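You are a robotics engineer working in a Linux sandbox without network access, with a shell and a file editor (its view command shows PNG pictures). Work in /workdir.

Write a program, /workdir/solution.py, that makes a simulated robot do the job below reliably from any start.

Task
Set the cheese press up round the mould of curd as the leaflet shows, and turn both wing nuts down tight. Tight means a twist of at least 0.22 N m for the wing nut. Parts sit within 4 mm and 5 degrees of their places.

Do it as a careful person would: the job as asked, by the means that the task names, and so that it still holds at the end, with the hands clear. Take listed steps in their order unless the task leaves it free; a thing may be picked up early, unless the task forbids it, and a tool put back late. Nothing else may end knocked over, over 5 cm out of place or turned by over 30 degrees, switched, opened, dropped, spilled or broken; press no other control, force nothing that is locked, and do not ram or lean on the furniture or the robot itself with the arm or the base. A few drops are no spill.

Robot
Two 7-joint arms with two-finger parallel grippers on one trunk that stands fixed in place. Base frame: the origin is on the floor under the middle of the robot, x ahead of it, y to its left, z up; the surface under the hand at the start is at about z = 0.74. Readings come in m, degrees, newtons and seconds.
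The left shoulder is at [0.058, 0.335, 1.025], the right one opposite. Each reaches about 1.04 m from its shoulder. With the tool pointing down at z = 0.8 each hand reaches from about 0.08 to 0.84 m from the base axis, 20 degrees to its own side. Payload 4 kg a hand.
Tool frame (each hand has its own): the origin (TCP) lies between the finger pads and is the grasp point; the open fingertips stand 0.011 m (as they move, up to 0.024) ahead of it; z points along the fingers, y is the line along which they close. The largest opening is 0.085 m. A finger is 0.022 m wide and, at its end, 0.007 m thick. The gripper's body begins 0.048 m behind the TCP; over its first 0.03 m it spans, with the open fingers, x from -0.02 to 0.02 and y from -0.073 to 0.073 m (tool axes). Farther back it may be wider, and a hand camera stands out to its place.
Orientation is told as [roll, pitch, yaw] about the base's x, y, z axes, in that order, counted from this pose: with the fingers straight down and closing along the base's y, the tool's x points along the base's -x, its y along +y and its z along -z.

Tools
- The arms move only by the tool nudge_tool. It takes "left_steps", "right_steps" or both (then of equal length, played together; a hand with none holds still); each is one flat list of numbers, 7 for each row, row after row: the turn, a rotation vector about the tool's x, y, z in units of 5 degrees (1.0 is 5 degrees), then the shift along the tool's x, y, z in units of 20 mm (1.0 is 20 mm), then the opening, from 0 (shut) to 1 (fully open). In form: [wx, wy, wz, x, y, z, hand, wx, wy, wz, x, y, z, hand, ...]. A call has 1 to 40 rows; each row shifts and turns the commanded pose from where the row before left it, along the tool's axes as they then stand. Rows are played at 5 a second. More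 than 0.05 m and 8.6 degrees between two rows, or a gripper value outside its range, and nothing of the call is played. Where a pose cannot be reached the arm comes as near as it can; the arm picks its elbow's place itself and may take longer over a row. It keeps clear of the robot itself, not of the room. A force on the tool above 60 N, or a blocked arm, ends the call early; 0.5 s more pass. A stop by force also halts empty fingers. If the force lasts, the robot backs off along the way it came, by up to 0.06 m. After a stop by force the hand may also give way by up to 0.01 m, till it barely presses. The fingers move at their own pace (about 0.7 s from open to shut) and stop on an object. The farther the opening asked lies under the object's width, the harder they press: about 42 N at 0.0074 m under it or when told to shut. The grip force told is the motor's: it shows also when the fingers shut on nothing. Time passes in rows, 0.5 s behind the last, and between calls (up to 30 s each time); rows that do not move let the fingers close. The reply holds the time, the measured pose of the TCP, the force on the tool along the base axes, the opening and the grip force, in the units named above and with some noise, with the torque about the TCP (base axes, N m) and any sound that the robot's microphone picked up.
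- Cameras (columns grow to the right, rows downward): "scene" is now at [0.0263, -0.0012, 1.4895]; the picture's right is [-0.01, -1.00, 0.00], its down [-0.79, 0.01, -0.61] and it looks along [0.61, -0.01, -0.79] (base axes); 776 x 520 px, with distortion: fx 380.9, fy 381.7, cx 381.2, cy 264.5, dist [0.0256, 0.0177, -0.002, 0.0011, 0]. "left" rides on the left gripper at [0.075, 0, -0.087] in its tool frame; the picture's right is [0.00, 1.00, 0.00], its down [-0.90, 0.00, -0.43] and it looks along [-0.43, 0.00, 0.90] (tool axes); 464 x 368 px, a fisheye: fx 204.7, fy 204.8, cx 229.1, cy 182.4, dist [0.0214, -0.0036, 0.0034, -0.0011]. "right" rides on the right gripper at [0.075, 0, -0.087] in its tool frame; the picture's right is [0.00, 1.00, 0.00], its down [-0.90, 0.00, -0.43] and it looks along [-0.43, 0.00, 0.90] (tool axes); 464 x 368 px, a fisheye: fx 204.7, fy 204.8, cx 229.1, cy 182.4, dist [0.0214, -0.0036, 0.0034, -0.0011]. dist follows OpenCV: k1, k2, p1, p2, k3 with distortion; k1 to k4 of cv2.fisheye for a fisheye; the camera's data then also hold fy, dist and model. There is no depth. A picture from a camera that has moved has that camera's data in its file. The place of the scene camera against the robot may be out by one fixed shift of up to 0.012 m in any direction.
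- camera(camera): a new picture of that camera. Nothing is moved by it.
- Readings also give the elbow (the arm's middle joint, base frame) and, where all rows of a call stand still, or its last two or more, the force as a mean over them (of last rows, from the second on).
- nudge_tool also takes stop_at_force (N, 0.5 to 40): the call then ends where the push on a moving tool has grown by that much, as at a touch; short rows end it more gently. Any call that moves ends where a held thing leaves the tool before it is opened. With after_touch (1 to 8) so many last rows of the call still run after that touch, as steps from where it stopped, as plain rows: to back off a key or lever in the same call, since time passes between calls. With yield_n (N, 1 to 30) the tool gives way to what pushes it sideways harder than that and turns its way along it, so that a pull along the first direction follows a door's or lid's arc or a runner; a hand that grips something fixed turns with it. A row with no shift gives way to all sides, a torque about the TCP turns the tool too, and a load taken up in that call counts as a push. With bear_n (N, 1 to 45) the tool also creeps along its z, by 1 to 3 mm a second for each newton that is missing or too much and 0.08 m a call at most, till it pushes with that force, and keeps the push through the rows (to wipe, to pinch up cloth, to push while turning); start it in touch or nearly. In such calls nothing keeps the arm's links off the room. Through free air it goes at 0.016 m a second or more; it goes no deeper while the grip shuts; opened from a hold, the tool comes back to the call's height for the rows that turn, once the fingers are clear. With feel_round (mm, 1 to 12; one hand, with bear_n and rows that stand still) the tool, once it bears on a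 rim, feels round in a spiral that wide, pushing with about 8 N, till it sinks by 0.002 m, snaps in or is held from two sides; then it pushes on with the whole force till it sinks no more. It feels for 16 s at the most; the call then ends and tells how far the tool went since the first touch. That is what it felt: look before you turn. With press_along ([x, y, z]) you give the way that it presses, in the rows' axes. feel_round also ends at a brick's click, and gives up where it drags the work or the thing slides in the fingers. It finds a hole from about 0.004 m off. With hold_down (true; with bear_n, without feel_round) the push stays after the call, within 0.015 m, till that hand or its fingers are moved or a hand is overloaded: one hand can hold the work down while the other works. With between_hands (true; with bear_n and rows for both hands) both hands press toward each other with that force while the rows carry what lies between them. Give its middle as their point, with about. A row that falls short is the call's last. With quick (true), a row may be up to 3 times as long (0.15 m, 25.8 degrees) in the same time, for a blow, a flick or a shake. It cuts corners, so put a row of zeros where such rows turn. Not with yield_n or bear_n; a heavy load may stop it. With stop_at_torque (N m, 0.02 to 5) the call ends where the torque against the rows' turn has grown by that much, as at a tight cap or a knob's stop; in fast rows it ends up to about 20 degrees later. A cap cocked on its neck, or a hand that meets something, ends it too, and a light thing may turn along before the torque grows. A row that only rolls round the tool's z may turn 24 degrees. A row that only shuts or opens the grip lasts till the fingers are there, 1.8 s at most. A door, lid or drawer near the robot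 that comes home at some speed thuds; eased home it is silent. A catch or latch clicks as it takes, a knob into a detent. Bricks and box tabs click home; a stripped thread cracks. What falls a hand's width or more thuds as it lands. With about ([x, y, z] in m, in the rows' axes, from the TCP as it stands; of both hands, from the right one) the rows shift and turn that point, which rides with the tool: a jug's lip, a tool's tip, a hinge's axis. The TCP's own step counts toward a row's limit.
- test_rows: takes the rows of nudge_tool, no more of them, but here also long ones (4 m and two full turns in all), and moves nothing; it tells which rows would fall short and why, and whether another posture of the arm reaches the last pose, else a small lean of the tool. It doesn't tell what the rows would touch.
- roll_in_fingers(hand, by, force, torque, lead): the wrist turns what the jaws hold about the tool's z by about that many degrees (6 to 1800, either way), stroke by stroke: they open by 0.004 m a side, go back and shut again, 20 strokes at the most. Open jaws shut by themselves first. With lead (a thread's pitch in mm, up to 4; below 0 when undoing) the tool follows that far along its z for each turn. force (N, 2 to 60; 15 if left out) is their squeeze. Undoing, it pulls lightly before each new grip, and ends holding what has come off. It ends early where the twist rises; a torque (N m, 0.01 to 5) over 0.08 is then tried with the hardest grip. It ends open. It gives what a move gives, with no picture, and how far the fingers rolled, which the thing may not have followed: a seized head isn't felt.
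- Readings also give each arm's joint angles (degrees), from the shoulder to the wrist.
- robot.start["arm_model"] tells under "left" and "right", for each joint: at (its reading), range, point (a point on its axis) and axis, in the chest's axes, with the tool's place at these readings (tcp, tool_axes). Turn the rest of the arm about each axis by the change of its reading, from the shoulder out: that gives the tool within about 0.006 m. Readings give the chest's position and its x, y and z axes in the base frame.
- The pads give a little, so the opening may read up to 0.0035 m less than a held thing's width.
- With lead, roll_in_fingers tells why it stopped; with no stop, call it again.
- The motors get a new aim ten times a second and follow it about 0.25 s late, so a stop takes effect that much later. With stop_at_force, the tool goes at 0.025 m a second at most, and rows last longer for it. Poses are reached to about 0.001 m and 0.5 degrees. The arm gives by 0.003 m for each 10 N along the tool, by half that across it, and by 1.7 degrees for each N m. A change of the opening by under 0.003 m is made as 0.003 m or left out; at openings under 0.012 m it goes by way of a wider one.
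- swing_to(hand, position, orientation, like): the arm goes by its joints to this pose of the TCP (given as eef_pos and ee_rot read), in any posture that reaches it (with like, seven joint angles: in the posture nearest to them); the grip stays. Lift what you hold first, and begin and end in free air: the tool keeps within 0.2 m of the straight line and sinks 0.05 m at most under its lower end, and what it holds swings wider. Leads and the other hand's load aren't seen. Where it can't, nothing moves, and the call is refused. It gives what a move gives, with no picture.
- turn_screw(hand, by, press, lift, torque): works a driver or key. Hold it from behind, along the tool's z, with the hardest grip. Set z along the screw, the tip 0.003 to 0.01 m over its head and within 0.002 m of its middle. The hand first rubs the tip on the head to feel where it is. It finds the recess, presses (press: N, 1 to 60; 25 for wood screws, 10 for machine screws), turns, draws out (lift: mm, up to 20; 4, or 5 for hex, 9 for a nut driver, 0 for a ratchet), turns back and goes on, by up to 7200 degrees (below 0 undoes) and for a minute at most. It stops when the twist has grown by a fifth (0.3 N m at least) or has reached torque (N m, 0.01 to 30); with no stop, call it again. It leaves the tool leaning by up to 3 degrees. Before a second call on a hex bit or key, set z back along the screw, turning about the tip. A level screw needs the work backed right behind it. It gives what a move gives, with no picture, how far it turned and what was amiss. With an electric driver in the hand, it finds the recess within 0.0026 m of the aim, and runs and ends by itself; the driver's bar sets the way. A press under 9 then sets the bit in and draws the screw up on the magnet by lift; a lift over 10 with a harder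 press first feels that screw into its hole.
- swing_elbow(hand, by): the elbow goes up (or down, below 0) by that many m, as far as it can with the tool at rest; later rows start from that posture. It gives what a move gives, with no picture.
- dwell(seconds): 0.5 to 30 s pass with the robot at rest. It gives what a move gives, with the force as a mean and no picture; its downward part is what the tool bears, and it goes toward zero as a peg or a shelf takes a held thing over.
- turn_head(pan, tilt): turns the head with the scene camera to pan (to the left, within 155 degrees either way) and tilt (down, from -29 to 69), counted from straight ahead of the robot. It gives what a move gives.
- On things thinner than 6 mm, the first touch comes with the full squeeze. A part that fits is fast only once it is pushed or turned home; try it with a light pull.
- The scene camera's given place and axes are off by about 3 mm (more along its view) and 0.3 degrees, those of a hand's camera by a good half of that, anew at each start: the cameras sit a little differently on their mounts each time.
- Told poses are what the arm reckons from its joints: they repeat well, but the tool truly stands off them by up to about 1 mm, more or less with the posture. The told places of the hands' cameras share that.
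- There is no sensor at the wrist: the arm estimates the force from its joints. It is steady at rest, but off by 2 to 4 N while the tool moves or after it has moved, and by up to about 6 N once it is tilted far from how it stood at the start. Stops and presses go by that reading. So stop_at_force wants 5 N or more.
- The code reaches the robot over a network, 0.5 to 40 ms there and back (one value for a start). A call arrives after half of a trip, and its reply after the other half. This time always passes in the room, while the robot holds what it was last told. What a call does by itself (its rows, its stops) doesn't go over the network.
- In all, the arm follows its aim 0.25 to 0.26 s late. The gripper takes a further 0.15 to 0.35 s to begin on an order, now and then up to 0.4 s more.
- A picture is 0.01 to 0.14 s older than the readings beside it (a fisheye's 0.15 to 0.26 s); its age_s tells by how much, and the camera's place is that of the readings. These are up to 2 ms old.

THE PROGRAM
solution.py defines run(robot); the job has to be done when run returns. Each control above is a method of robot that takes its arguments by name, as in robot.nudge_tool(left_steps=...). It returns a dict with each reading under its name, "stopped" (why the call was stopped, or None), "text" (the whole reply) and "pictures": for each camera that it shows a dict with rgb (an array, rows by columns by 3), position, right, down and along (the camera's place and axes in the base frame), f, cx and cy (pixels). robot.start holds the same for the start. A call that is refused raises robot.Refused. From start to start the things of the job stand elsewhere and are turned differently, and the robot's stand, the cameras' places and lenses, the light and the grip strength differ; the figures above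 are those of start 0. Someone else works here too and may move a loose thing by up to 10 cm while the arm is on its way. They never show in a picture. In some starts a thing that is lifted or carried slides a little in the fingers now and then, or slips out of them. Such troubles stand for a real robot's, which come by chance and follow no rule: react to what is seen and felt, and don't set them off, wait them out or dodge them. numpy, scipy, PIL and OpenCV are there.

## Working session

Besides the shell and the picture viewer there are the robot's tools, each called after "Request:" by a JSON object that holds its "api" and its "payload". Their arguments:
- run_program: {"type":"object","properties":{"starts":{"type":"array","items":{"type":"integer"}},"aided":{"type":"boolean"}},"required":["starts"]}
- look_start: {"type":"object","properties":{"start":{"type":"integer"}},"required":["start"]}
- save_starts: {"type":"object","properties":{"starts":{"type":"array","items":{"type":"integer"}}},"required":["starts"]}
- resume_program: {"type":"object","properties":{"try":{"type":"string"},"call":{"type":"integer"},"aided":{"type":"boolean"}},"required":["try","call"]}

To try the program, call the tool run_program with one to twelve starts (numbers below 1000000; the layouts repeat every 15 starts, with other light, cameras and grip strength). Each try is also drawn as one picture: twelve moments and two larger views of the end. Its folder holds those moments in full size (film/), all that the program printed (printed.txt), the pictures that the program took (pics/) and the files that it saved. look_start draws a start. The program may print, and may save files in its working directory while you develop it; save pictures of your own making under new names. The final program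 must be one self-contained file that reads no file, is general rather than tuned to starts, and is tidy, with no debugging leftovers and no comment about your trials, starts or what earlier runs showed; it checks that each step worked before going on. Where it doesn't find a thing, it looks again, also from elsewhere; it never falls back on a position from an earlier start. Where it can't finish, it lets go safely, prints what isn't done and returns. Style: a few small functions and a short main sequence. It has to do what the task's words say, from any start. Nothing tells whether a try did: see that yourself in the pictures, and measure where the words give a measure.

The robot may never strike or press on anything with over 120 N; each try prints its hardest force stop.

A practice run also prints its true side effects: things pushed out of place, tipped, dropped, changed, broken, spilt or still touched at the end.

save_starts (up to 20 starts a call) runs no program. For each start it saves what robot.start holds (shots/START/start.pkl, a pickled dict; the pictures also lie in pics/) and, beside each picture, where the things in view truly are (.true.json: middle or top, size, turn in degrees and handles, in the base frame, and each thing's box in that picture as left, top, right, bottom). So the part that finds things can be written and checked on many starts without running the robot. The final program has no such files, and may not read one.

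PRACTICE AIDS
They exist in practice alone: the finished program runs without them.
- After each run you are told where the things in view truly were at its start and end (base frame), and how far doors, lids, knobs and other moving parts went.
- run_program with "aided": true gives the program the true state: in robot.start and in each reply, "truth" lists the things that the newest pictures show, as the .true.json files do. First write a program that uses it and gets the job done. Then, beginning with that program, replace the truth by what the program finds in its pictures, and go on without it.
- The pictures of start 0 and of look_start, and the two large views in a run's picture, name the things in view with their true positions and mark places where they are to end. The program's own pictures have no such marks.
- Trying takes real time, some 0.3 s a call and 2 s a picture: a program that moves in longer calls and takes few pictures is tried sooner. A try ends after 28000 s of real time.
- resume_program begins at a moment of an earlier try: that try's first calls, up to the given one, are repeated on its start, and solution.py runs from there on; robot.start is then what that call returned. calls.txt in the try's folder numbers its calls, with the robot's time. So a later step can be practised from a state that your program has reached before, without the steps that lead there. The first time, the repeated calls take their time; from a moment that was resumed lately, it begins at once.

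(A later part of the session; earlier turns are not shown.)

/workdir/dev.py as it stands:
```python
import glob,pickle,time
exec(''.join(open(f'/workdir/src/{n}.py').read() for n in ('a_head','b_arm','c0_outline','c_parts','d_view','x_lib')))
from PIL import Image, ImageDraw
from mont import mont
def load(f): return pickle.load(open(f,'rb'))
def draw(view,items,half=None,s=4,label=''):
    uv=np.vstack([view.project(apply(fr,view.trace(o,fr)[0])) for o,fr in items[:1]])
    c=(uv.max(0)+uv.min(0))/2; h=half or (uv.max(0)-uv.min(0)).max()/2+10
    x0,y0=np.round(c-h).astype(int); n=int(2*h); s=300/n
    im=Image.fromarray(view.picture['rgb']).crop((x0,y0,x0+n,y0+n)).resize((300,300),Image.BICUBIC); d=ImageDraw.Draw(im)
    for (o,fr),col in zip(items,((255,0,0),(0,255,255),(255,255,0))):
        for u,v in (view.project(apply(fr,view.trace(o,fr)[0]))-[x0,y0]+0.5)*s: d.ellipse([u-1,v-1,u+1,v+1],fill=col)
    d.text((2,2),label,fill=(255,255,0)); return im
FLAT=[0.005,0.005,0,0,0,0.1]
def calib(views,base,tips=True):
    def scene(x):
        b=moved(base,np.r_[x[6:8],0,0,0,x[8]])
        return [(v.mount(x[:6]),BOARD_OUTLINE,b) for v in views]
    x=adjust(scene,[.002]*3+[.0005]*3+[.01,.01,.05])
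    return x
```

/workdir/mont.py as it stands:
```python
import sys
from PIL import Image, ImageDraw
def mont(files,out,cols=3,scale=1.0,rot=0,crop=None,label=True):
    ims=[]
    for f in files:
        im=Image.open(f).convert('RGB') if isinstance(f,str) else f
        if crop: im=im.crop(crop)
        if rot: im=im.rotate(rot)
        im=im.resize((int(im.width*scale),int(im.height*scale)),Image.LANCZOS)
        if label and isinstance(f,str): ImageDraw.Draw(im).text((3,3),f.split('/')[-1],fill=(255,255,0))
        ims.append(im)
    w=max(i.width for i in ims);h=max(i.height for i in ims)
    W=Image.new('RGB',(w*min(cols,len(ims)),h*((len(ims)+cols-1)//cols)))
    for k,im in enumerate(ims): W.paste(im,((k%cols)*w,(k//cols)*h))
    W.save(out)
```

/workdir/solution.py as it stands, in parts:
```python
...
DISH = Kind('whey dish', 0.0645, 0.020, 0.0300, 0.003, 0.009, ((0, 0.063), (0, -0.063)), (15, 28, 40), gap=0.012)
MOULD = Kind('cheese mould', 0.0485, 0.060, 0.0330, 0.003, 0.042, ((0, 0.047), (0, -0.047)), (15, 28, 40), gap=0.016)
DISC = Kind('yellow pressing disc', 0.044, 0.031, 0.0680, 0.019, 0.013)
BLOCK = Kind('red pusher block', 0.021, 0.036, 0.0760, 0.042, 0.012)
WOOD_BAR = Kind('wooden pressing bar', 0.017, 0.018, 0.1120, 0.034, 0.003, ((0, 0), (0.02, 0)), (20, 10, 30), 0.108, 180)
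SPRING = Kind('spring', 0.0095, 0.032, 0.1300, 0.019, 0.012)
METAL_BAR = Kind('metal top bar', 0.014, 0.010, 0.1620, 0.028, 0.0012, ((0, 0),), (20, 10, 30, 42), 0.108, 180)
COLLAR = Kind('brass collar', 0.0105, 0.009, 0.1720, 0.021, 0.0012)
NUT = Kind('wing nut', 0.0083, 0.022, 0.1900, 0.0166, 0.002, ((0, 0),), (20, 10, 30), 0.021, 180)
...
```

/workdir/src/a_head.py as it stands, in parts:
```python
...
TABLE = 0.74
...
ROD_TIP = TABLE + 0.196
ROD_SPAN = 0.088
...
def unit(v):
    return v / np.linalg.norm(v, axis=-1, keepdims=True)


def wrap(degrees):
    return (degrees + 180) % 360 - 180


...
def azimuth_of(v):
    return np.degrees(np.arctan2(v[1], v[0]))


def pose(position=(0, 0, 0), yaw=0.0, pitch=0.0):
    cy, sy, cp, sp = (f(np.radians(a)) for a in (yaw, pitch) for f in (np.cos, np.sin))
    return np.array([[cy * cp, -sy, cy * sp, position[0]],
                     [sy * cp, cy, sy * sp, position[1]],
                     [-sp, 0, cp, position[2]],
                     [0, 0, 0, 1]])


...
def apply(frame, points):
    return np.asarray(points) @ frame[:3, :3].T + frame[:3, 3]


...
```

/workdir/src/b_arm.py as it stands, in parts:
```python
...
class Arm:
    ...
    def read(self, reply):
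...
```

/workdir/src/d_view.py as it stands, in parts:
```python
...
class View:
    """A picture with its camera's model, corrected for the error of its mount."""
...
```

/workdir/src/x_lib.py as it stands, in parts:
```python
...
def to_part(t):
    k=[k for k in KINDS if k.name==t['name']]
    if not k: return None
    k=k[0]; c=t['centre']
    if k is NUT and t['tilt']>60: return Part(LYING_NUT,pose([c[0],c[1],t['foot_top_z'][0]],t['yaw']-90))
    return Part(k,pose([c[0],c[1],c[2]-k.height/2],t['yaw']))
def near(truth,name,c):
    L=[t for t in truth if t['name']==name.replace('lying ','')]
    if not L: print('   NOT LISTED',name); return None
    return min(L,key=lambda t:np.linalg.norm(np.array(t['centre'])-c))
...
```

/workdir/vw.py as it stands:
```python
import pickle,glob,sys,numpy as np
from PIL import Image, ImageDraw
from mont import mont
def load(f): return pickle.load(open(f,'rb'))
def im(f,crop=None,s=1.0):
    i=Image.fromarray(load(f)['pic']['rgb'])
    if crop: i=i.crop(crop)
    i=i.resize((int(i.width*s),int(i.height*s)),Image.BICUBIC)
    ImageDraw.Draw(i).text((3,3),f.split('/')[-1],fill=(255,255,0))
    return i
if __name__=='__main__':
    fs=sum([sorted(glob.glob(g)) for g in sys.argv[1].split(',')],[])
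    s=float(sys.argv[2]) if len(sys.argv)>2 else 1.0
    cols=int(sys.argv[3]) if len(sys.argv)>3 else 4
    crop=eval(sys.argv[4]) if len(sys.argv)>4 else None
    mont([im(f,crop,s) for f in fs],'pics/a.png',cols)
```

View /workdir/start0/pics/000_scene.png

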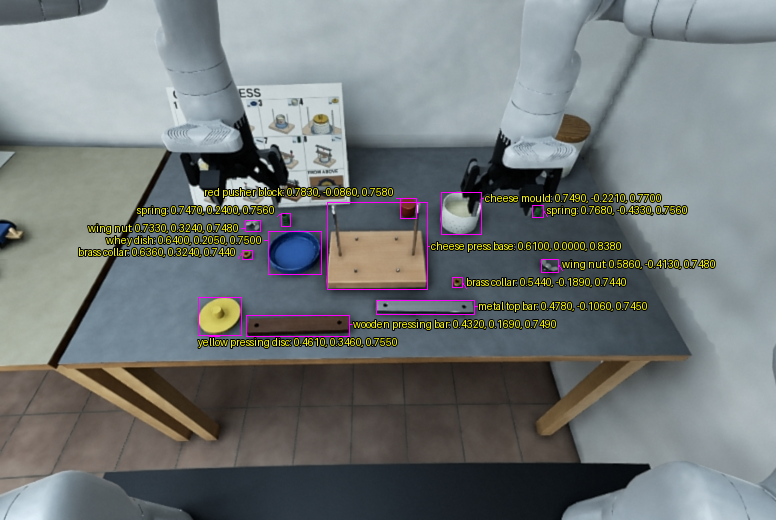

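View /workdir/pics/a.png

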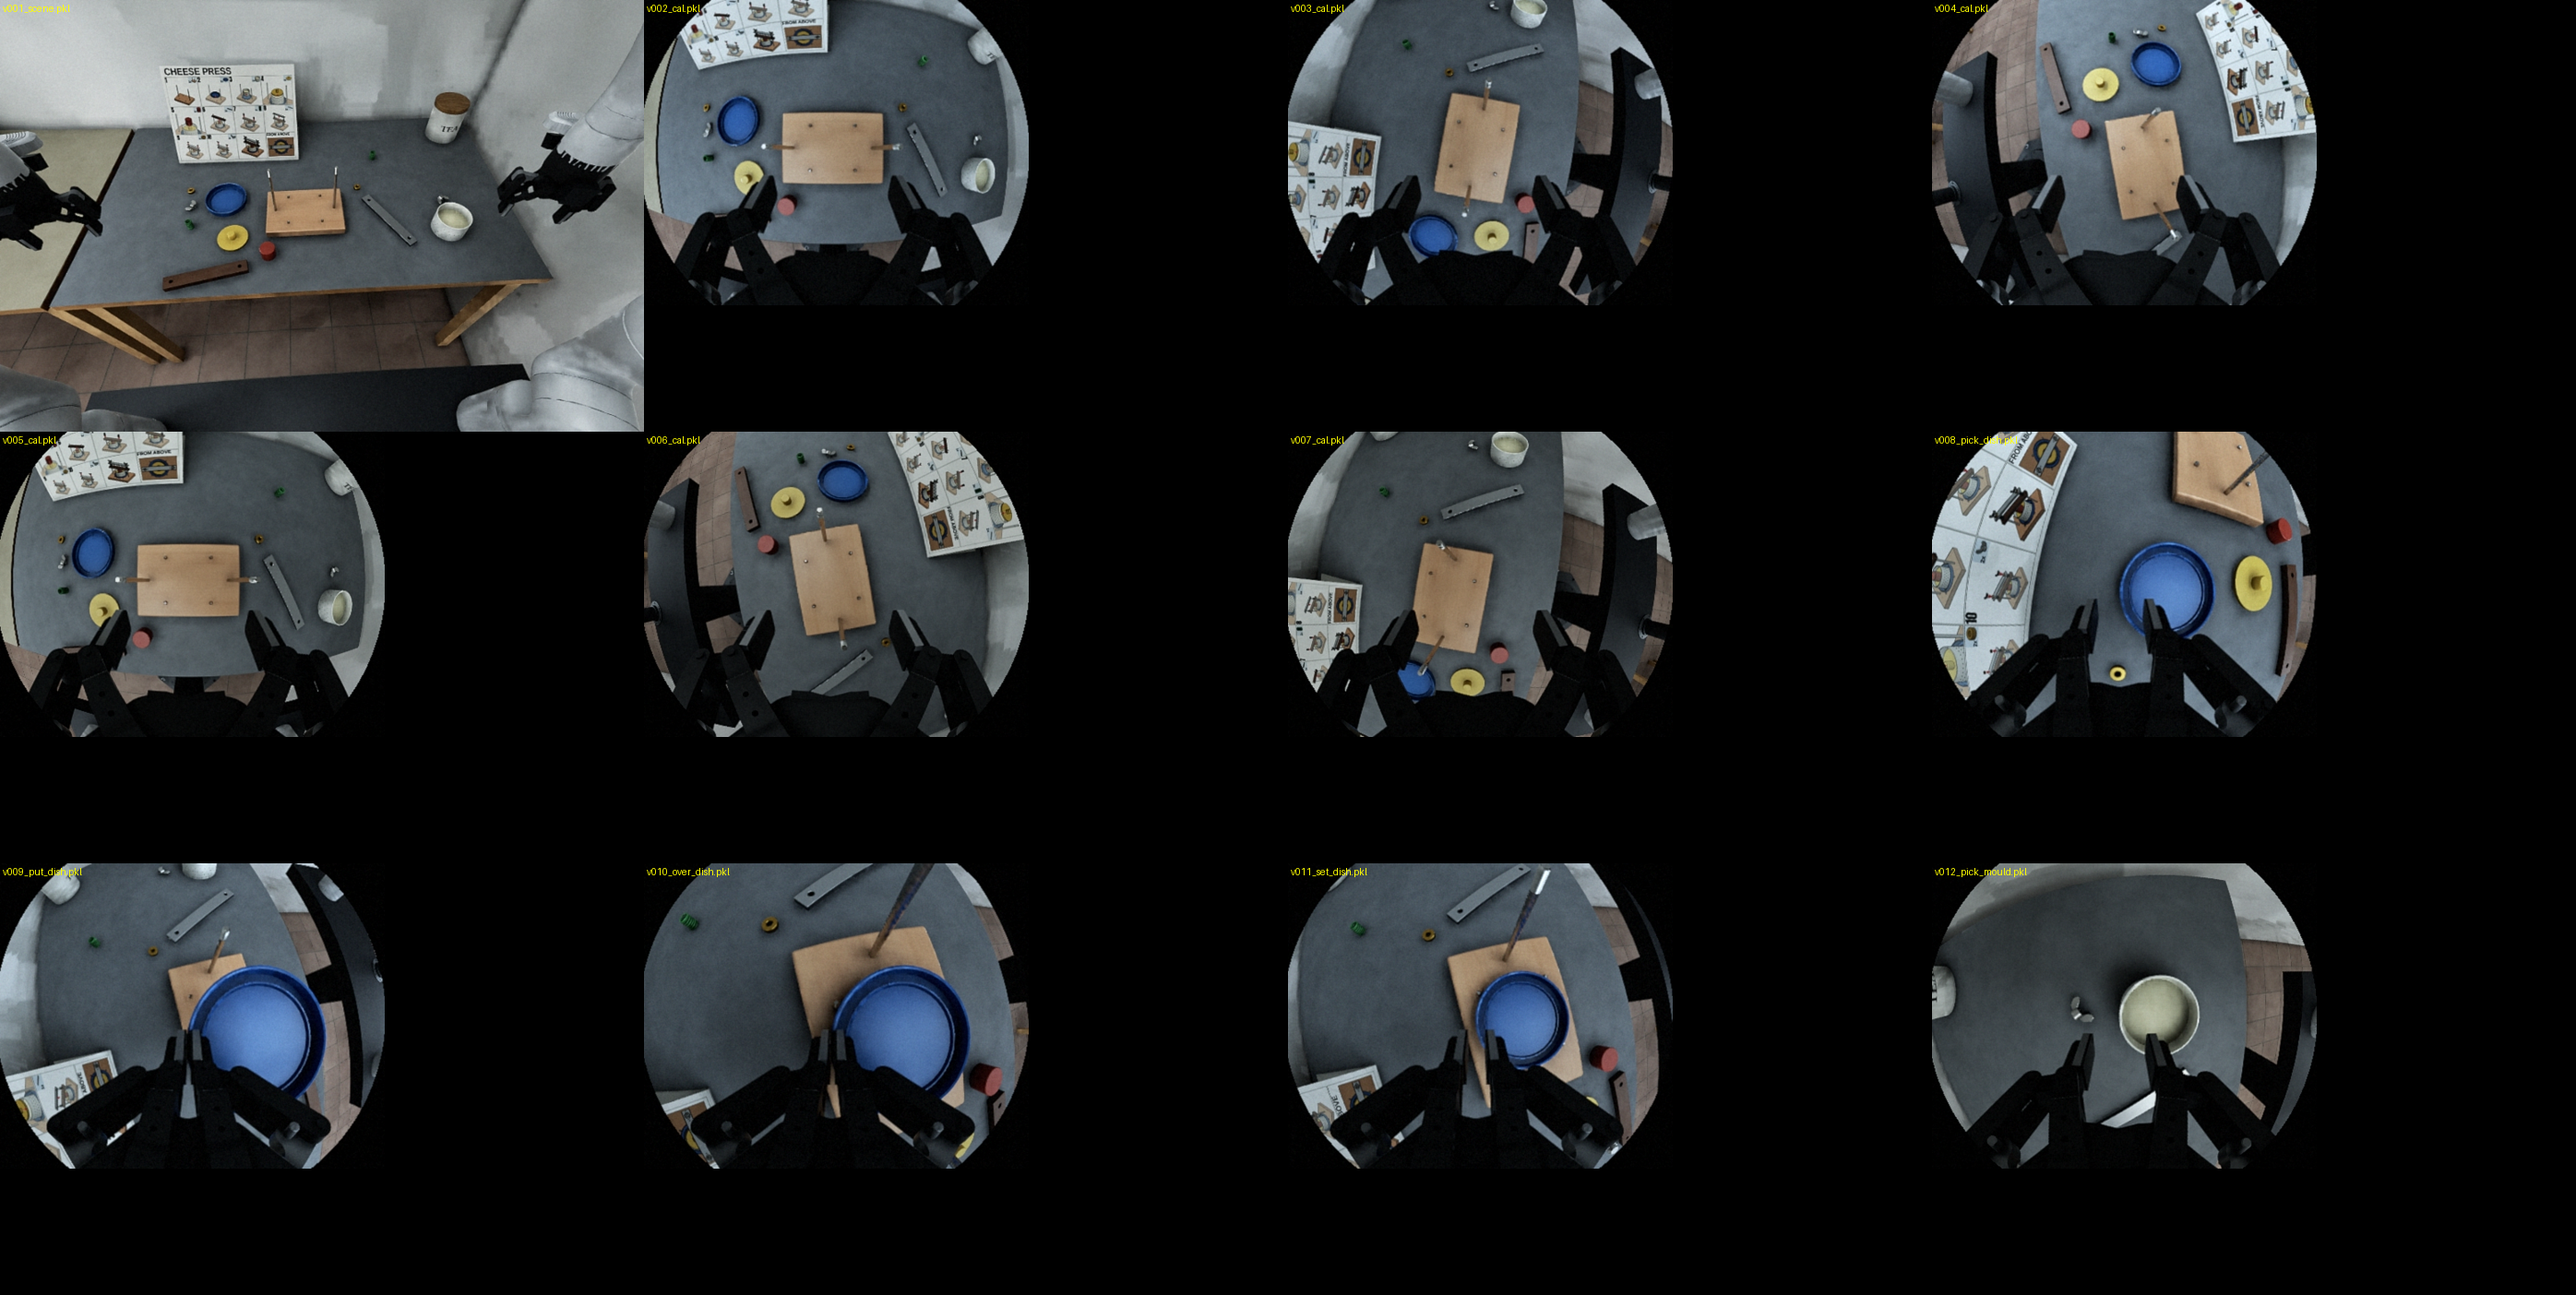

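```bash
cd /workdir; cat runs/010_start1/printed.txt | cut -c1-220 | head -90; head -40 runs/010_start1/calls.txt | cut -c1-200
```

```text
park left t 7.6 p [0.3598 0.4198 1.0297] err [-0.2 -0.2 -0.3] F [-0.1 -1.7  1. ] M [ 0.42 -0.18  0.06] w 0.0851 j [ 64.   8.  92. 109.  -9.  72.  16.] 
park right t 16.4 p [ 0.3602 -0.4198  1.03  ] err [0.2 0.2 0. ] F [ 0.4  0.8 -1.3] M [-0.34  0.07  0.03] w 0.0851 j [ 64.   9.  92. 109.  -9.  72.  16.] 
{'centre': [0.9, 0.29, 0], 'yaw': -90}
cal left t 22.6 p [0.5746 0.0001 1.0301] err [-0.4  0.1  0.1] F [-0.4  0.2 -0.8] M [0.12 0.01 0.01] w 0.0851 j [ 41.  29.   0.  76.  19.  57. -48.] 
cal left t 30.6 p [0.6038 0.0345 1.0303] err [-0.1  0.   0.3] F [-0.3 -1.7  0.3] M [0.25 0.06 0.07] w 0.0851 j [ 17.  35.  -2.  66. -22.  68.  68.] 
cal left t 42.5 p [0.5496 0.0169 1.0298] err [-0.  -0.4 -0.2] F [ 0.2 -1.2 -0.8] M [ 0.13 -0.16  0.16] w 0.0851 j [  50.   52.   22.   35.    6.  106. -113.] 
cal right t 57.4 p [ 0.5751 -0.0002  1.0301] err [ 0.1 -0.2  0.1] F [ 0.5  0.1 -0.7] M [-0.36  0.09  0.03] w 0.0851 j [ 41.  29.   1.  76.  19.  57. -48.] 
cal right t 65.4 p [ 0.6041 -0.0346  1.03  ] err [ 0.2 -0.1  0. ] F [ 0.5  0.4 -0.5] M [-0.45  0.1  -0.22] w 0.0851 j [ 16.  34.  -2.  67. -22.  68.  68.] 
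cal right t 77.3 p [ 0.5501 -0.0175  1.0299] err [ 0.5 -0.2 -0.1] F [ 2.1 -0.3 -1.3] M [-0.24  0.26 -0.06] w 0.0851 j [  50.   52.   24.   35.    4.  106. -112.] 
plan whey dish 1.8 [  0.7423   0.2624   0.7757 -81.      28.    ] [   0.6723   -0.0109    0.8057 -105.       28.    ]
hover left t 95.2 p [0.7402 0.2807 0.8515] err [ 0.8 -0.3  0.5] F [ 0.5 -2.   1.1] M [ 0.46 -0.06 -0.19] w 0.0356 j [ -9.  61.  -3.  49. -27.  72.  98.] 
at left t 98.2 p [0.7421 0.262  0.7755] err [-0.2 -0.4 -0.2] F [ 1.6 -1.4  2.5] M [0.58 0.31 0.1 ] w 0.0144 j [ -8.  66.  -4.  52. -27.  64. 100.] 
shut left t 99.3 p [0.7423 0.2621 0.7756] err [-0.  -0.3 -0.1] F [ 1.6 -1.1  2.3] M [0.55 0.27 0.11] w 0.0036 j [ -8.  66.  -4.  52. -27.  63. 100.] 
lift left t 100.4 p [0.742  0.2622 0.8158] err [-0.3 -0.2  0.1] F [ 1.  -1.1 -0.6] M [ 0.48  0.02 -0.23] w 0.0036 j [ -8.  63.  -4.  51. -27.  67.  98.] 
    ('whey dish', [0.682, 0.244, 0.793], -93.0, 2, [0.78, 0.806])
look left t 106.1 p [0.681  0.0229 0.9839] err [-0.4 -0.   0.2] F [ 0.5 -0.6 -0.2] M [ 0.26  0.07 -0.29] w 0.0036 j [ 14.  60.  -2.  26. -27.  94.  88.] 
    ('whey dish', [0.618, 0.031, 0.962], -117.0, 3, [0.947, 0.976]) expected [0.6187 0.0333 0.9481]
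over left t 110.9 p [ 0.6732 -0.0081  0.819 ] err [-0.3  0.4 -0.5] F [-0.5 -1.   0.3] M [ 0.33 -0.1   0.07] w 0.0036 j [ 16.  66.  -2.  43. -27.  72.  97.] 
    ('whey dish', [0.611, 0.0, 0.797], -117.0, 3, [0.782, 0.811])
down left t 113.7 p [ 0.674  -0.0082  0.8054] err [0. 0. 0.] F [-1.4 -1.5  2.8] M [ 0.48 -0.35  0.02] w 0.0036 j [ 16.  67.  -3.  44. -27.  71.  98.] stopped in row 11 (left hand): the force on the tool changed
    depth vs plan -0.3 ('whey dish', [0.612, 0.001, 0.784], -117.0, 3, [0.769, 0.798])
   SET ('whey dish', [0.611, 0.001, 0.78], -117.0, 0, [0.77, 0.79]) [0.61 0.  ] -90.0
plan cheese mould 0.0 [  0.5829  -0.4258   0.8084 -98.      15.    ] [ 0.563  -0.0028  0.8414 90.     15.    ]
hover right t 135.2 p [ 0.5843 -0.4154  0.8869] err [-0.1  0.1 -0.1] F [1.7 0.2 1.6] M [-0.19  0.14 -0.11] w 0.0392 j [   2.   40.    4.   82.   14.   62. -104.] 
at right t 137.6 p [ 0.583  -0.4255  0.8081] err [ 0.1  0.3 -0.3] F [1.  0.3 1.3] M [-0.27 -0.01 -0.04] w 0.0193 j [   0.   46.    4.   86.   16.   51. -107.] 
shut right t 138.7 p [ 0.583  -0.4254  0.808 ] err [ 0.1  0.4 -0.4] F [0.4 0.7 1.8] M [-0.21 -0.13 -0.06] w 0.0049 j [   0.   46.    4.   86.   16.   50. -107.] 
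lift right t 139.8 p [ 0.5834 -0.4261  0.8482] err [ 0.5 -0.3 -0.2] F [ 1.2 -0.3 -1.1] M [-0.22 -0.06 -0.1 ] w 0.0049 j [   0.   42.    4.   85.   16.   56. -105.] 
    ('cheese mould', [0.537, -0.424, 0.81], 100.0, 0, [0.78, 0.84])
look right t 151.8 p [ 0.5631 -0.0381  1.0161] err [ 0.1 -0.3 -0.3] F [ 0.4  0.9 -0.6] M [-0.6   0.2   0.09] w 0.0049 j [ 22.  34.  -1.  66. -14.  74.  70.] 
    ('cheese mould', [0.61, -0.034, 0.978], -72.0, 0, [0.948, 1.009]) expected [ 0.6101 -0.0349  0.9477]
over right t 156.3 p [ 0.563  -0.0038  0.8552] err [-0.3  0.1 -0.8] F [-0.2  0.6 -2.5] M [-0.53  0.13  0.07] w 0.0049 j [ 25.  45.  -2.  78. -16.  51.  73.] 
    ('cheese mould', [0.61, 0.0, 0.818], -72.0, 0, [0.787, 0.848])
down right t 159.0 p [ 0.5636 -0.0041  0.842 ] err [0. 0. 0.] F [ 0.7  1.6 -1.1] M [-0.39  0.24  0.14] w 0.0049 j [ 24.  46.  -2.  79. -16.  50.  74.] stopped in row 11 (right hand): the force on the tool change
    depth vs plan 0.6 ('cheese mould', [0.61, 0.0, 0.804], -72.0, 0, [0.774, 0.834])
   SET ('cheese mould', [0.61, 0.0, 0.804], -72.0, 0, [0.774, 0.834]) [0.61 0.  ] -90.0
plan yellow pressing disc 0.0 [  0.5292   0.213    0.7792 -12.      25.    ] [ 0.6051  0.      0.8477 -0.     25.    ]
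hover right t 173.9 p [0.5132 0.217  0.8561] err [0.6 0.5 0.6] F [ 0.8 -0.5  1.6] M [-0.29  0.22 -0.02] w 0.0592 j [ 62.  60.   3.  50.  24.  65. -81.] 
at right t 176.5 p [0.5293 0.2135 0.7796] err [0.1 0.5 0.4] F [-0.7 -0.8  0.1] M [-0.32 -0.12  0.03] w 0.0392 j [ 60.  66.   4.  51.  24.  58. -83.] 
shut right t 177.8 p [0.5293 0.2134 0.7796] err [0.1 0.4 0.4] F [-0.8 -0.9  0.2] M [-0.34 -0.09  0.05] w 0.0212 j [ 60.  66.   4.  51.  24.  58. -83.] 
lift right t 178.9 p [0.5286 0.2129 0.819 ] err [-0.6 -0.1 -0.2] F [ 0.9 -0.4 -1.2] M [-0.26  0.1   0.13] w 0.0212 j [ 60.  62.   2.  50.  25.  62. -81.] 
    ('yellow pressing disc', [0.533, 0.212, 0.795], -87.0, 0, [0.779, 0.811])
look right t 184.2 p [0.5705 0.0004 0.9876] err [ 0.4  0.4 -0.1] F [ 0.9 -0.3  0.5] M [-0.42  0.11 -0.03] w 0.0212 j [ 41.  30.   1.  82.  21.  50. -52.] 
    ('yellow pressing disc', [0.575, 0.0, 0.963], -75.0, 0, [0.948, 0.979]) expected [0.5754 0.0004 0.9479]
over right t 188.2 p [0.605  0.0011 0.8775] err [-0.4  0.1  0.1] F [ 0.6 -0.4  0. ] M [-0.28 -0.12 -0.05] w 0.0212 j [ 40.  41.   4.  85.  22.  36. -54.] 
    ('yellow pressing disc', [0.609, 0.001, 0.853], -75.0, 0, [0.837, 0.869])
down right t 192.5 p [0.6062 0.0016 0.8476] err [0. 0. 0.] F [ 0.  -0.4  1.3] M [-0.29  0.05  0.09] w 0.0212 j [ 42.  44.   5.  86.  23.  32. -56.] stopped in row 18 (right hand): the force on the tool change
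    depth vs plan -0.1 ('yellow pressing disc', [0.611, 0.001, 0.823], -75.0, 0, [0.808, 0.839])
   SET ('yellow pressing disc', [0.611, 0.001, 0.823], -75.0, 0, [0.808, 0.839]) [0.61 0.  ] -90.0
plan red pusher block 0.0 [  0.4712   0.1085   0.7769 -22.      25.    ] [ 0.6059  0.      0.8529 -0.     25.    ]
hover right t 202.1 p [0.4566 0.1148 0.8529] err [ 1.1 -0.1 -0.3] F [-0.7 -1.1  0.6] M [-0.17 -0.16  0.09] w 0.0828 j [ 62.  47.   3.  78.  28.  55. -98.] 
at right t 205.1 p [0.4713 0.1086 0.7758] err [ 0.1  0.1 -1.1] F [-0.6 -0.7  0.6] M [-0.37 -0.23  0.05] w 0.0619 j [  62.   54.    5.   80.   29.   46. -101.] 
shut right t 206.9 p [0.4712 0.1085 0.7769] err [-0. -0. -0.] F [-0.7 -0.4  0.4] M [-0.34 -0.12 -0.04] w 0.0403 j [  62.   54.    5.   80.   29.   46. -101.] 
lift right t 208.0 p [0.4708 0.1087 0.8169] err [-0.4  0.2 -0. ] F [-1.2 -1.6  0.4] M [ 0.01 -0.1   0.07] w 0.0403 j [ 62.  50.   4.  79.  28.  51. -98.] 
    ('red pusher block', [0.475, 0.107, 0.798], 143.0, 1, [0.78, 0.817])
look right t 213.1 p [ 0.5705 -0.      0.9851] err [-0.4 -0.   0.2] F [-0.5  0.4  1.9] M [-0.49  0.03 -0.03] w 0.0403 j [ 42.  30.   1.  83.  21.  49. -52.] 
    ('red pusher block', [0.574, -0.001, 0.966], 165.0, 0, [0.948, 0.985]) expected [0.5747 0.     0.9482]
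over right t 217.0 p [0.6061 0.0008 0.8796] err [-0.6 -0.  -0.4] F [ 1.2 -1.2  1.4] M [-0.23  0.11 -0.09] w 0.0403 j [ 41.  41.   4.  85.  22.  36. -54.] 
    ('red pusher block', [0.61, 0.0, 0.861], 164.0, 0, [0.843, 0.879])
down right t 220.9 p [0.6077 0.0012 0.8546] err [0. 0. 0.] F [ 1.4 -1.1  2.2] M [-0.26  0.14  0.16] w 0.0403 j [ 41.  43.   5.  86.  22.  33. -55.] stopped in row 17 (right hand): the force on the tool change
    depth vs plan 1.7 ('red pusher block', [0.612, 0.001, 0.836], 164.0, 0, [0.818, 0.854])
   SET ('red pusher block', [0.611, 0.001, 0.836], 165.0, 0, [0.818, 0.854]) [0.61 0.  ] -90.0
plan wooden pressing bar 0.0 [  0.4177   0.2646   0.7687 101.      20.    ] [ 0.61   -0.0035  0.8807 90.     20.    ]
hover right t 233.1 p [0.4206 0.251  0.8471] err [ 0.3 -0.2  0.8] F [0.6 1.4 2. ] M [-0.85 -0.06 -0.03] w 0.074 j [ 50.  52.  -4.  66. -16.  50.  58.] 
at right t 235.5 p [0.4177 0.2644 0.768 ] err [ 0.  -0.2 -0.7] F [0.9 0.4 1.6] M [-0.54  0.26  0.25] w 0.054 j [ 50.  60.  -5.  66. -16.  42.  59.] 
shut right t 237.1 p [0.4175 0.2645 0.769 ] err [-0.2 -0.1  0.3] F [1.6 0.4 0.8] M [-0.46  0.25  0.19] w 0.034 j [ 50.  59.  -5.  66. -16.  43.  59.] 
lift right t 238.2 p [0.4173 0.2649 0.8084] err [-0.4  0.3 -0.3] F [ 1.  -0.1  0.5] M [-0.48  0.02  0.09] w 0.034 j [ 50.  56.  -5.  65. -15.  47.  58.] 
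    ('wooden pressing bar', [0.417, 0.268, 0.789], 101.0, 0, [0.779, 0.798])
look right t 243.1 p [ 0.5698 -0.0036  0.9766] err [-0.2 -0.1 -0.1] F [-0.8  0.1  0.7] M [-0.52 -0.11 -0.11] w 0.034 j [ 22.  37.  -2.  70. -19.  66.  74.] 
    ('wooden pressing bar', [0.57, 0.0, 0.957], 90.0, 0, [0.947, 0.966]) expected [ 0.5697 -0.      0.9479]
over right t 246.2 p [ 0.6105 -0.0033  0.969 ] err [0.5 0.1 0.2] F [-0.4  0.6 -0.2] M [-0.74 -0.02 -0.05] w 0.034 j [ 21.  43.  -1.  60. -19.  70.  73.] 
    ('wooden pressing bar', [0.611, 0.0, 0.949], 90.0, 0, [0.94, 0.958])
down right t 254.8 p [ 0.6103 -0.0032  0.8829] err [0. 0. 0.] F [0.1 0.7 1.7] M [-0.48 -0.23 -0.05] w 0.034 j [ 21.  47.  -1.  68. -21.  58.  78.] stopped in row 40 (right hand): the force on the tool change
    depth vs plan 2.2 ('wooden pressing bar', [0.611, 0.0, 0.863], 90.0, 0, [0.854, 0.872])
   SET ('wooden pressing bar', [0.611, 0.0, 0.863], 90.0, 0, [0.854, 0.872]) [0.61 0.  ] -90.0
plan spring 0.1 [ 0.581   0.3375  0.7787 66.     25.    ] [   0.6113    0.0928    0.9087 -105.       25.    ]
hover left t 274.6 p [0.574  0.3217 0.8551] err [-0.1 -0.4  0.1] F [-0.9 -0.5  0.8] M [ 0.04 -0.19  0.07] w 0.0592 j [  19.   37.    6.   98.   31.   45. -103.] 
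at left t 277.5 p [0.5805 0.337  0.7786] err [-0.5 -0.5 -0.1] F [0.3 0.  0.6] M [-0.02  0.14  0.04] w 0.0392 j [  18.   46.    8.  100.   35.   35. -108.] 
shut left t 278.8 p [0.5804 0.3371 0.7785] err [-0.6 -0.4 -0.2] F [0.1 0.1 0.6] M [-0.01  0.11  0.01] w 0.0187 j [  18.   46.    8.  100.   35.   35. -108.] 
lift left t 279.9 p [0.5802 0.3373 0.8189] err [-0.8 -0.2  0.2] F [-0.7 -0.7 -2.5] M [ 0.15 -0.21 -0.12] w 0.0187 j [  18.   41.    6.   99.   33.   40. -104.] 
    ('spring', [0.583, 0.342, 0.796], 96.0, 0, [0.78, 0.812])
look left t 296.2 p [0.6201 0.1267 0.9876] err [-0.2  0.1  0.9] F [-0.2 -1.9  2.9] M [ 0.74 -0.12 -0.01] w 0.0187 j [  5.  44.  -4.  58. -23.  82. 101.] 
    ('spring', [0.619, 0.12, 0.965], -75.0, 0, [0.949, 0.981]) expected [0.6189 0.1217 0.9489]
over left t 297.0 p [0.611  0.0949 0.9794] err [-0.1  0.2  0.7] F [-1.  -2.1 -0.1] M [ 0.58 -0.21 -0.08] w 0.0187 j [ 10.  43.  -2.  60. -24.  80.  99.] 
    ('spring', [0.609, 0.088, 0.957], -75.0, 0, [0.941, 0.973])
down left t 305.4 p [0.6108 0.093  0.9056] err [0. 0. 0.] F [-0.2 -1.8  2.6] M [ 0.51 -0.01  0.15] w 0.0187 j [  9.  47.  -3.  67. -24.  70. 103.] stopped in row 38 (left hand): the force on the tool changed
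    depth vs plan -3.1 ('spring', [0.609, 0.086, 0.883], -75.0, 0, [0.867, 0.899])
   SET ('spring', [0.609, 0.088, 0.882], -74.0, 5, [0.865, 0.899]) [0.61 0.  ] -90.0
plan spring 0.0 [  0.8475  -0.2461   0.7787 -23.      25.    ] [ 0.61   -0.0929  0.9087 90.     25.    ]
hover right t 324.7 p [ 0.8321 -0.2395  0.8564] err [ 0.2 -0.   1.4] F [ 0.4 -1.1  0.8] M [-0.03  0.1  -0.07] w 0.0592 j [ 13.  60.   1.  47.  16.  52. -43.] 
at right t 327.2 p [ 0.8473 -0.2464  0.7785] err [-0.2 -0.3 -0.2] F [ 1.  -0.6  0.4] M [-0.23  0.07 -0.01] w 0.0392 j [ 12.  68.   2.  45.  16.  48. -44.] 
1 4.0 s swing_to
2 6.9 s swing_to
3 7.6 s nudge_tool
4 11.8 s swing_to
5 15.7 s swing_to
6 16.4 s nudge_tool
7 16.4 s camera
8 19.6 s swing_to
9 21.9 s swing_to
10 22.6 s nudge_tool
11 22.6 s camera
12 26.5 s swing_to
13 29.9 s swing_to
14 30.6 s nudge_tool
15 30.6 s camera
16 33.9 s swing_to
17 37.4 s swing_to
18 41.8 s swing_to
19 42.5 s nudge_tool
20 42.5 s camera
21 46.1 s swing_to
22 50.5 s swing_to
23 51.2 s nudge_tool
24 54.4 s swing_to
25 56.7 s swing_to
26 57.4 s nudge_tool
27 57.4 s camera
28 61.3 s swing_to
29 64.7 s swing_to
30 65.4 s nudge_tool
31 65.4 s camera
32 68.7 s swing_to
33 72.2 s swing_to
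34 76.6 s swing_to
35 77.3 s nudge_tool
36 77.3 s camera
37 80.8 s swing_to
38 85.3 s swing_to
39 86.0 s nudge_tool
40 89.3 s swing_to
```

```bash
cd /workdir; python3 vw.py 'runs/010_start1/v01[3-9]*.pkl,runs/010_start1/v02[0-7]*.pkl' 0.85 5
```

```text
(no output)
```

View /workdir/pics/a.png

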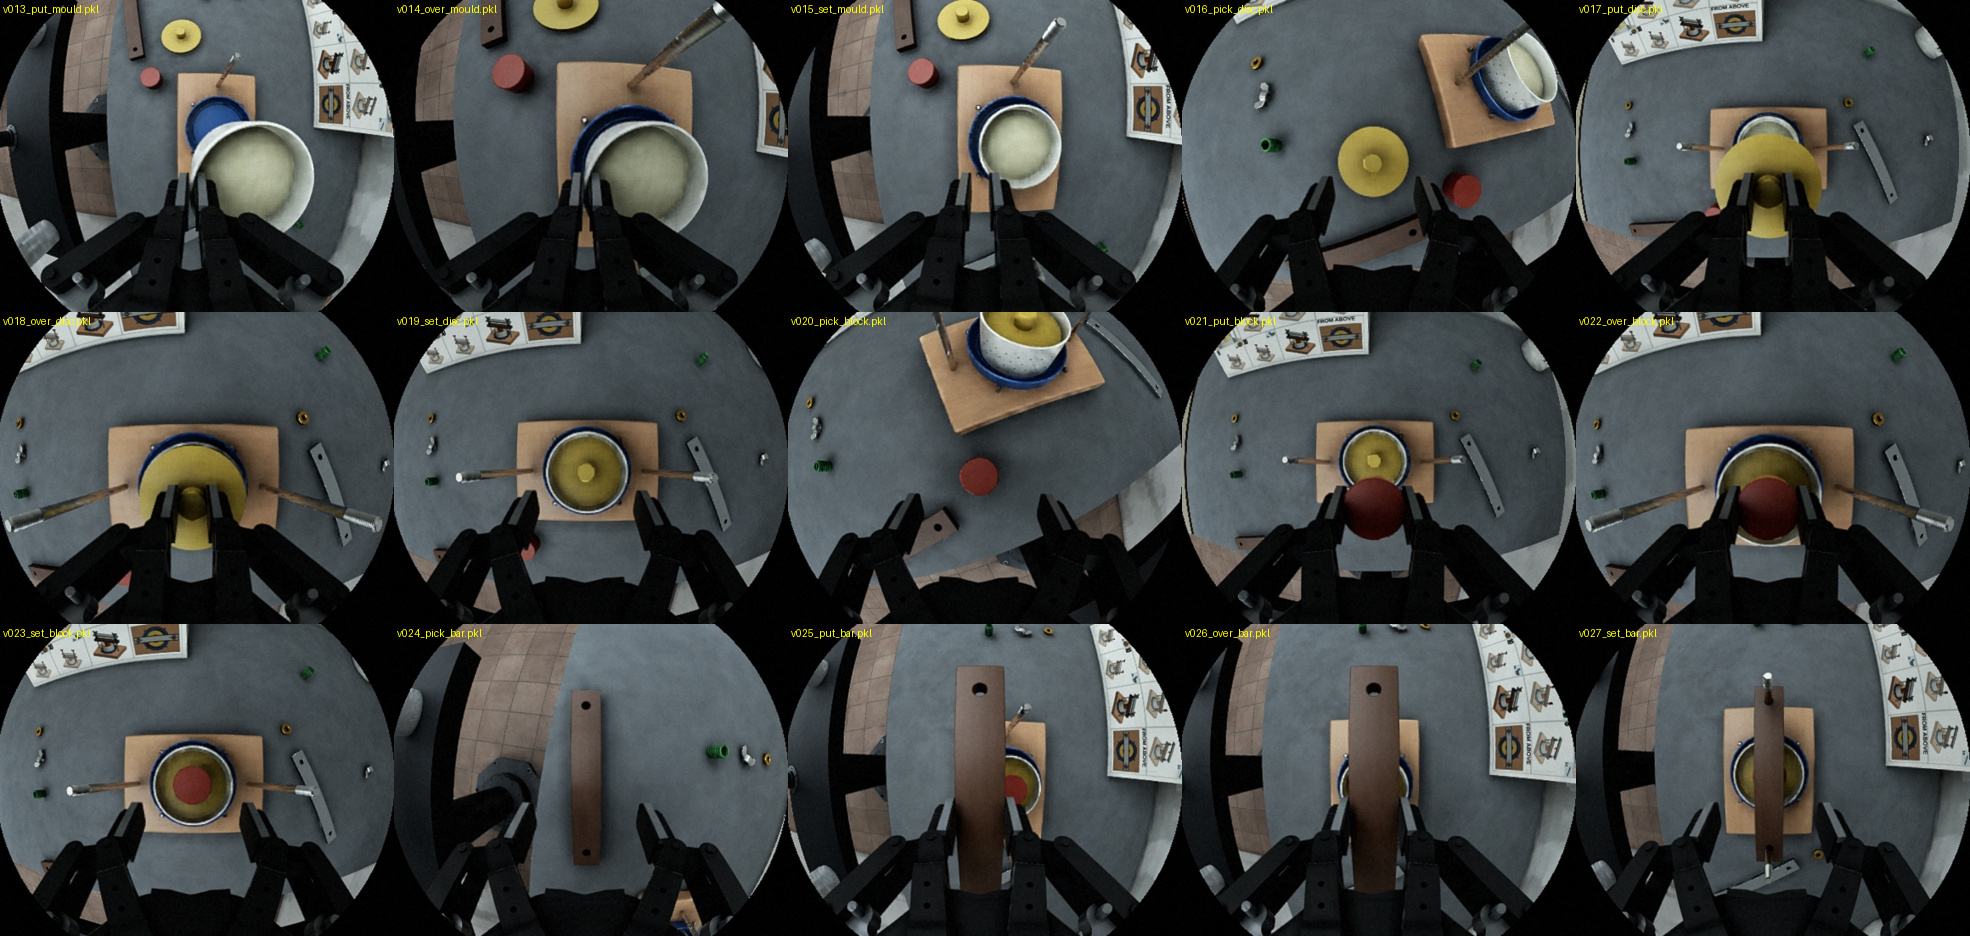

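```bash
cd /workdir; python3 vw.py 'runs/010_start1/v02[89]*.pkl,runs/010_start1/v0[3-5]*.pkl,runs/010_start1/v06[01]*.pkl' 1.2 9 "(140,110,320,290)"
```

```text
(no output)
```

View /workdir/pics/a.png

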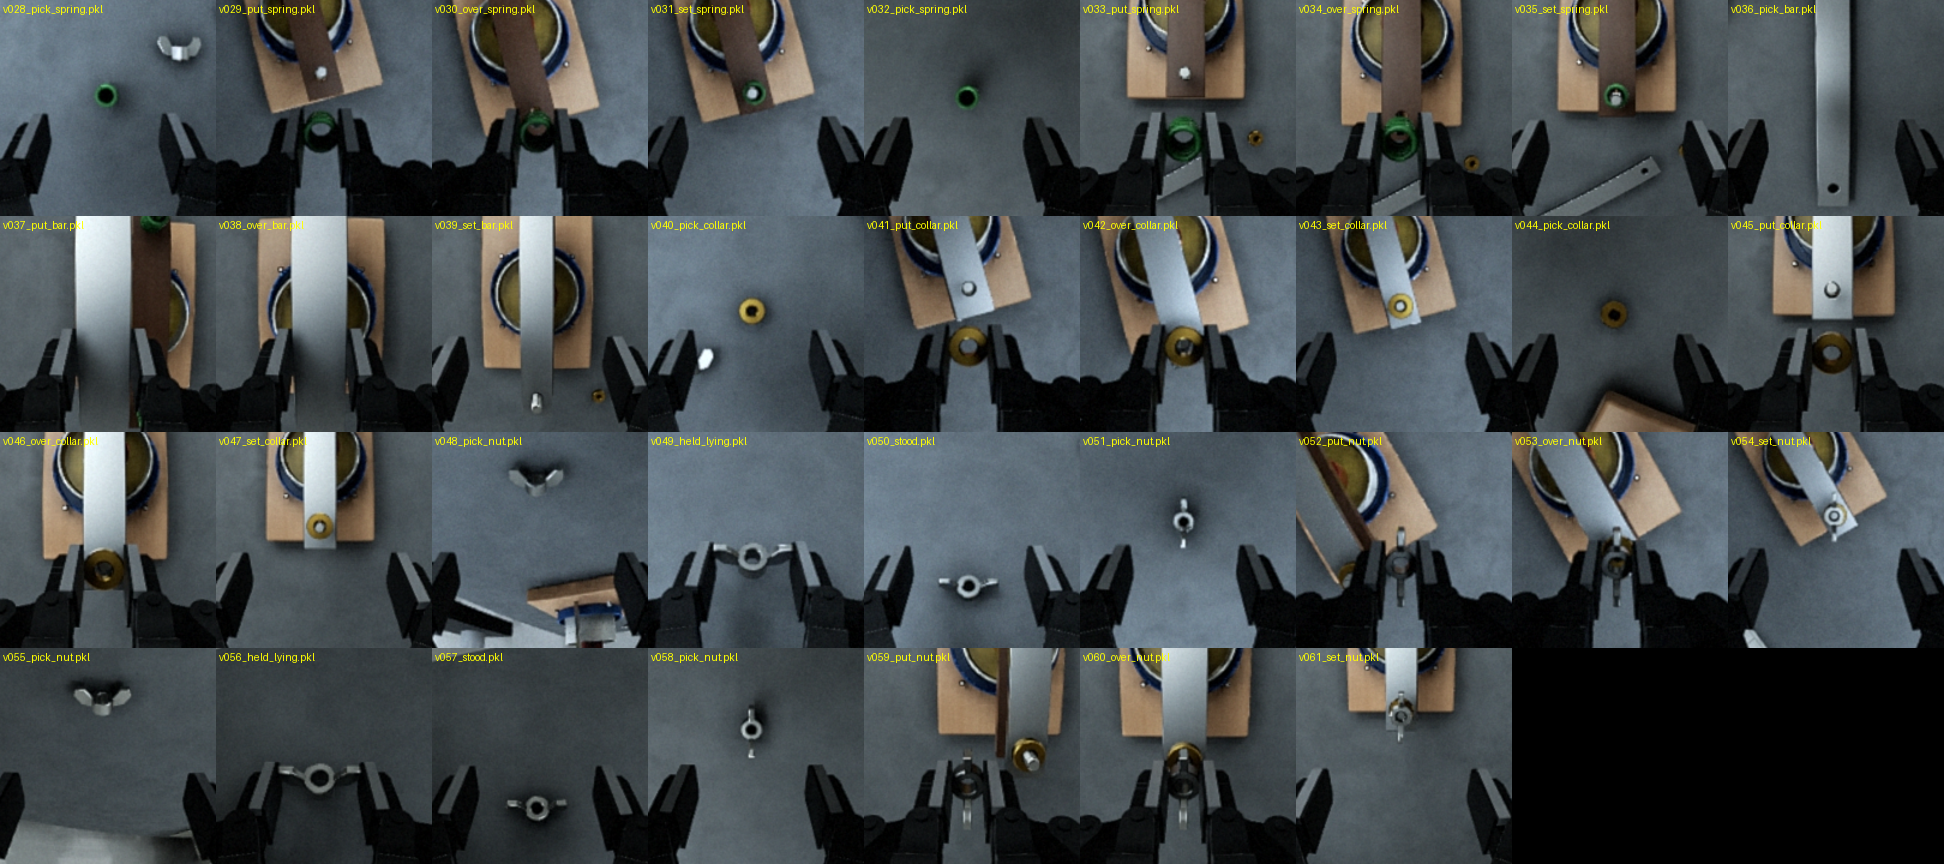

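```bash
cd /workdir; cat > t3.py <<'E'
exec(open('dev.py').read())
B=pose([.61,0,TABLE],90)
ims=[]
for run in ('010_start1',):
  cal={}
  for side in ('left','right'):
    D=[d for d in map(load,sorted(glob.glob(f'runs/{run}/*cal.pkl'))) if d['side']==side]
    cal[side]=calib([View(d['pic'],d['tool']) for d in D],B)[:6]
  seq=[DISH,MOULD,DISC,BLOCK,WOOD_BAR,SPRING,SPRING,METAL_BAR,COLLAR,COLLAR,NUT,NUT]
  for f,kind in zip(sorted(glob.glob(f'runs/{run}/*_put_*.pkl')),seq):
    d=load(f); v=View(d['pic'],d['tool'],cal[d['side']])
    prior=d['tool']@np.linalg.inv(d['hold'])
    t=near(d['truth'],kind.name,prior[:3,3]); tp=to_part(t).place if t else prior[:3,3]*np.nan
    fr,m=fit(v,kind.outline,prior,0.003,[.002,.002,.0005,.02,.02,.02 if kind.length else 0])
    top=apply(fr,[0,0,kind.height/2])
    out=f"{f[-20:]:22} prior-true {np.round((prior[:3,3]-tp)*1000,1)} fit-true {np.round((top-t['centre'])*1000,1) if t else None} tilt {np.degrees(np.arccos(fr[2,2])):.1f} {t and t['tilt']} m {m:.2f}"
    items=[(kind.outline,fr)]
    for sx in (1,-1):
        T=B@pose([sx*ROD_SPAN,0,ROD_TIP-TABLE])
        ang=np.degrees(np.arccos(unit(v.centre-T[:3,3])[2]))
        if ang<27: tt,m=fit(v,TIP_OUTLINE,T,0.003,[.002,.002,0,0,0,0]); out+=f" tip{sx} {ang:.0f}deg {np.round((tt-T)[:2,3]*1000,1)} {m:.2f}"; items.append((TIP_OUTLINE,tt))
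    print(out); ims.append(draw(v,items,half=45 if kind.radius<0.012 else None,label=f[-18:]))
  for f in sorted(glob.glob(f'runs/{run}/*_pick_*.pkl')):
    d=load(f); v=View(d['pic'],d['tool'],cal[d['side']])
    c=apply(d['tool'],[0,0,0.06])
    P=[p for p in map(to_part,d['truth']) if p]
    nm=f.split('_')[-1][:-4]
    P=[p for p in P if p.kind.name.split()[-1]==nm]
    if not P: continue
    p=min(P,key=lambda p:np.linalg.norm(p.place-c)); p.frame[2,3]=TABLE
    fr,m=fit(v,p.kind.outline,p.frame,0.006,[.003,.003,0,0,0,.1 if p.kind.symmetry>15 else 0])
    print(f"{f[-20:]:22} {np.round((fr-p.frame)[:3,3]*1000,1)} yaw {wrap(azimuth_of(fr[:,0])-azimuth_of(p.frame[:,0])):.1f} m {m:.2f}")
    ims.append(draw(v,[(p.kind.outline,fr)],label=f[-18:]))
mont(ims,'pics/a.png',7)
E
python3 t3.py
```

```text
t1/v009_put_dish.pkl   prior-true [ 0.7  2.3 -3.9] fit-true [ 0.1  4.5 -3.9] tilt 1.6 3 m 0.52
1/v013_put_mould.pkl   prior-true [ 0.1 -0.9 -0.3] fit-true [ 1.3 -1.5 -0.3] tilt 0.1 0 m 0.56 tip1 26deg [ 3.5 -0.4] 0.35
t1/v017_put_disc.pkl   prior-true [0.4 0.4 0.4] fit-true [-0.6 -1.2  1.1] tilt 2.4 0 m 0.46
1/v021_put_block.pkl   prior-true [0.7 1.  0.2] fit-true [-0.2 -0.5 -0.4] tilt 1.3 0 m 0.54
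rt1/v025_put_bar.pkl   prior-true [-0.3 -0.  -0.1] fit-true [ 1.6 -1.8 -0.4] tilt 1.2 0 m 0.42 tip1 24deg [ 0.7 -1.5] 0.39
/v029_put_spring.pkl   prior-true [-0.1  1.7 -0.1] fit-true [-1.5  0.8 -0.2] tilt 0.4 0 m 0.37 tip1 4deg [-0.8  1.6] 0.81
/v033_put_spring.pkl   prior-true [-0.4  1.2  0.7] fit-true [ 1.2 -1.   0.6] tilt 0.3 0 m 0.43 tip-1 4deg [ 1.2 -1.5] 0.74
rt1/v037_put_bar.pkl   prior-true [-0.3 -0.1 -0.1] fit-true [ 1.5 -0.4 -0.6] tilt 0.8 0 m 0.53 tip1 24deg [-0.5 -2.5] 0.32
/v041_put_collar.pkl   prior-true [-0.   1.9  0.3] fit-true [-0.8  1.5  0.2] tilt 0.2 0 m 0.54 tip1 4deg [-1.6  2.1] 0.69
/v045_put_collar.pkl   prior-true [-0.1  1.2 -0.4] fit-true [ 2.  -0.7 -0.3] tilt 0.2 1 m 0.56 tip-1 4deg [ 0.4 -2. ] 0.68
rt1/v052_put_nut.pkl   prior-true [ 0.3  0.3 -0.1] fit-true [-0.7  1.3 -0.2] tilt 0.3 0 m 0.48 tip1 24deg [ 0.7 -0.6] 0.44
rt1/v059_put_nut.pkl   prior-true [-0.3  1.3 -0.2] fit-true [ 1.1 -0.7 -0.2] tilt 0.4 1 m 0.44 tip-1 26deg [ 0.9 -0.6] 0.58
1/v008_pick_dish.pkl   [4.8 3.3 0. ] yaw 0.0 m 0.48
/v012_pick_mould.pkl   [-0.1  1.3  0. ] yaw 0.0 m 0.75
1/v016_pick_disc.pkl   [0.5 1.4 0. ] yaw 0.0 m 0.71
/v020_pick_block.pkl   [-0.9  1.5  0. ] yaw 0.0 m 0.52
t1/v024_pick_bar.pkl   [1. 0. 0.] yaw 0.1 m 0.57
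v028_pick_spring.pkl   [ 1.5 -0.8  0. ] yaw 0.0 m 0.63
v032_pick_spring.pkl   [0.6 0.4 0. ] yaw 0.0 m 0.64
t1/v036_pick_bar.pkl   [ 0.6 -1.6  0. ] yaw 0.1 m 0.81
v040_pick_collar.pkl   [ 0.5 -0.7  0. ] yaw 0.0 m 0.74
v044_pick_collar.pkl   [1.3 2.7 0. ] yaw 0.0 m 0.62
t1/v048_pick_nut.pkl   [ 0.6 -0.5  0. ] yaw 0.7 m 0.53
t1/v051_pick_nut.pkl   [ 0.7 -0.3  0. ] yaw -2.3 m 0.74
t1/v055_pick_nut.pkl   [ 1.3 -0.3  0. ] yaw -0.8 m 0.63
t1/v058_pick_nut.pkl   [ 1.3 -0.6  0. ] yaw -1.3 m 0.76
```

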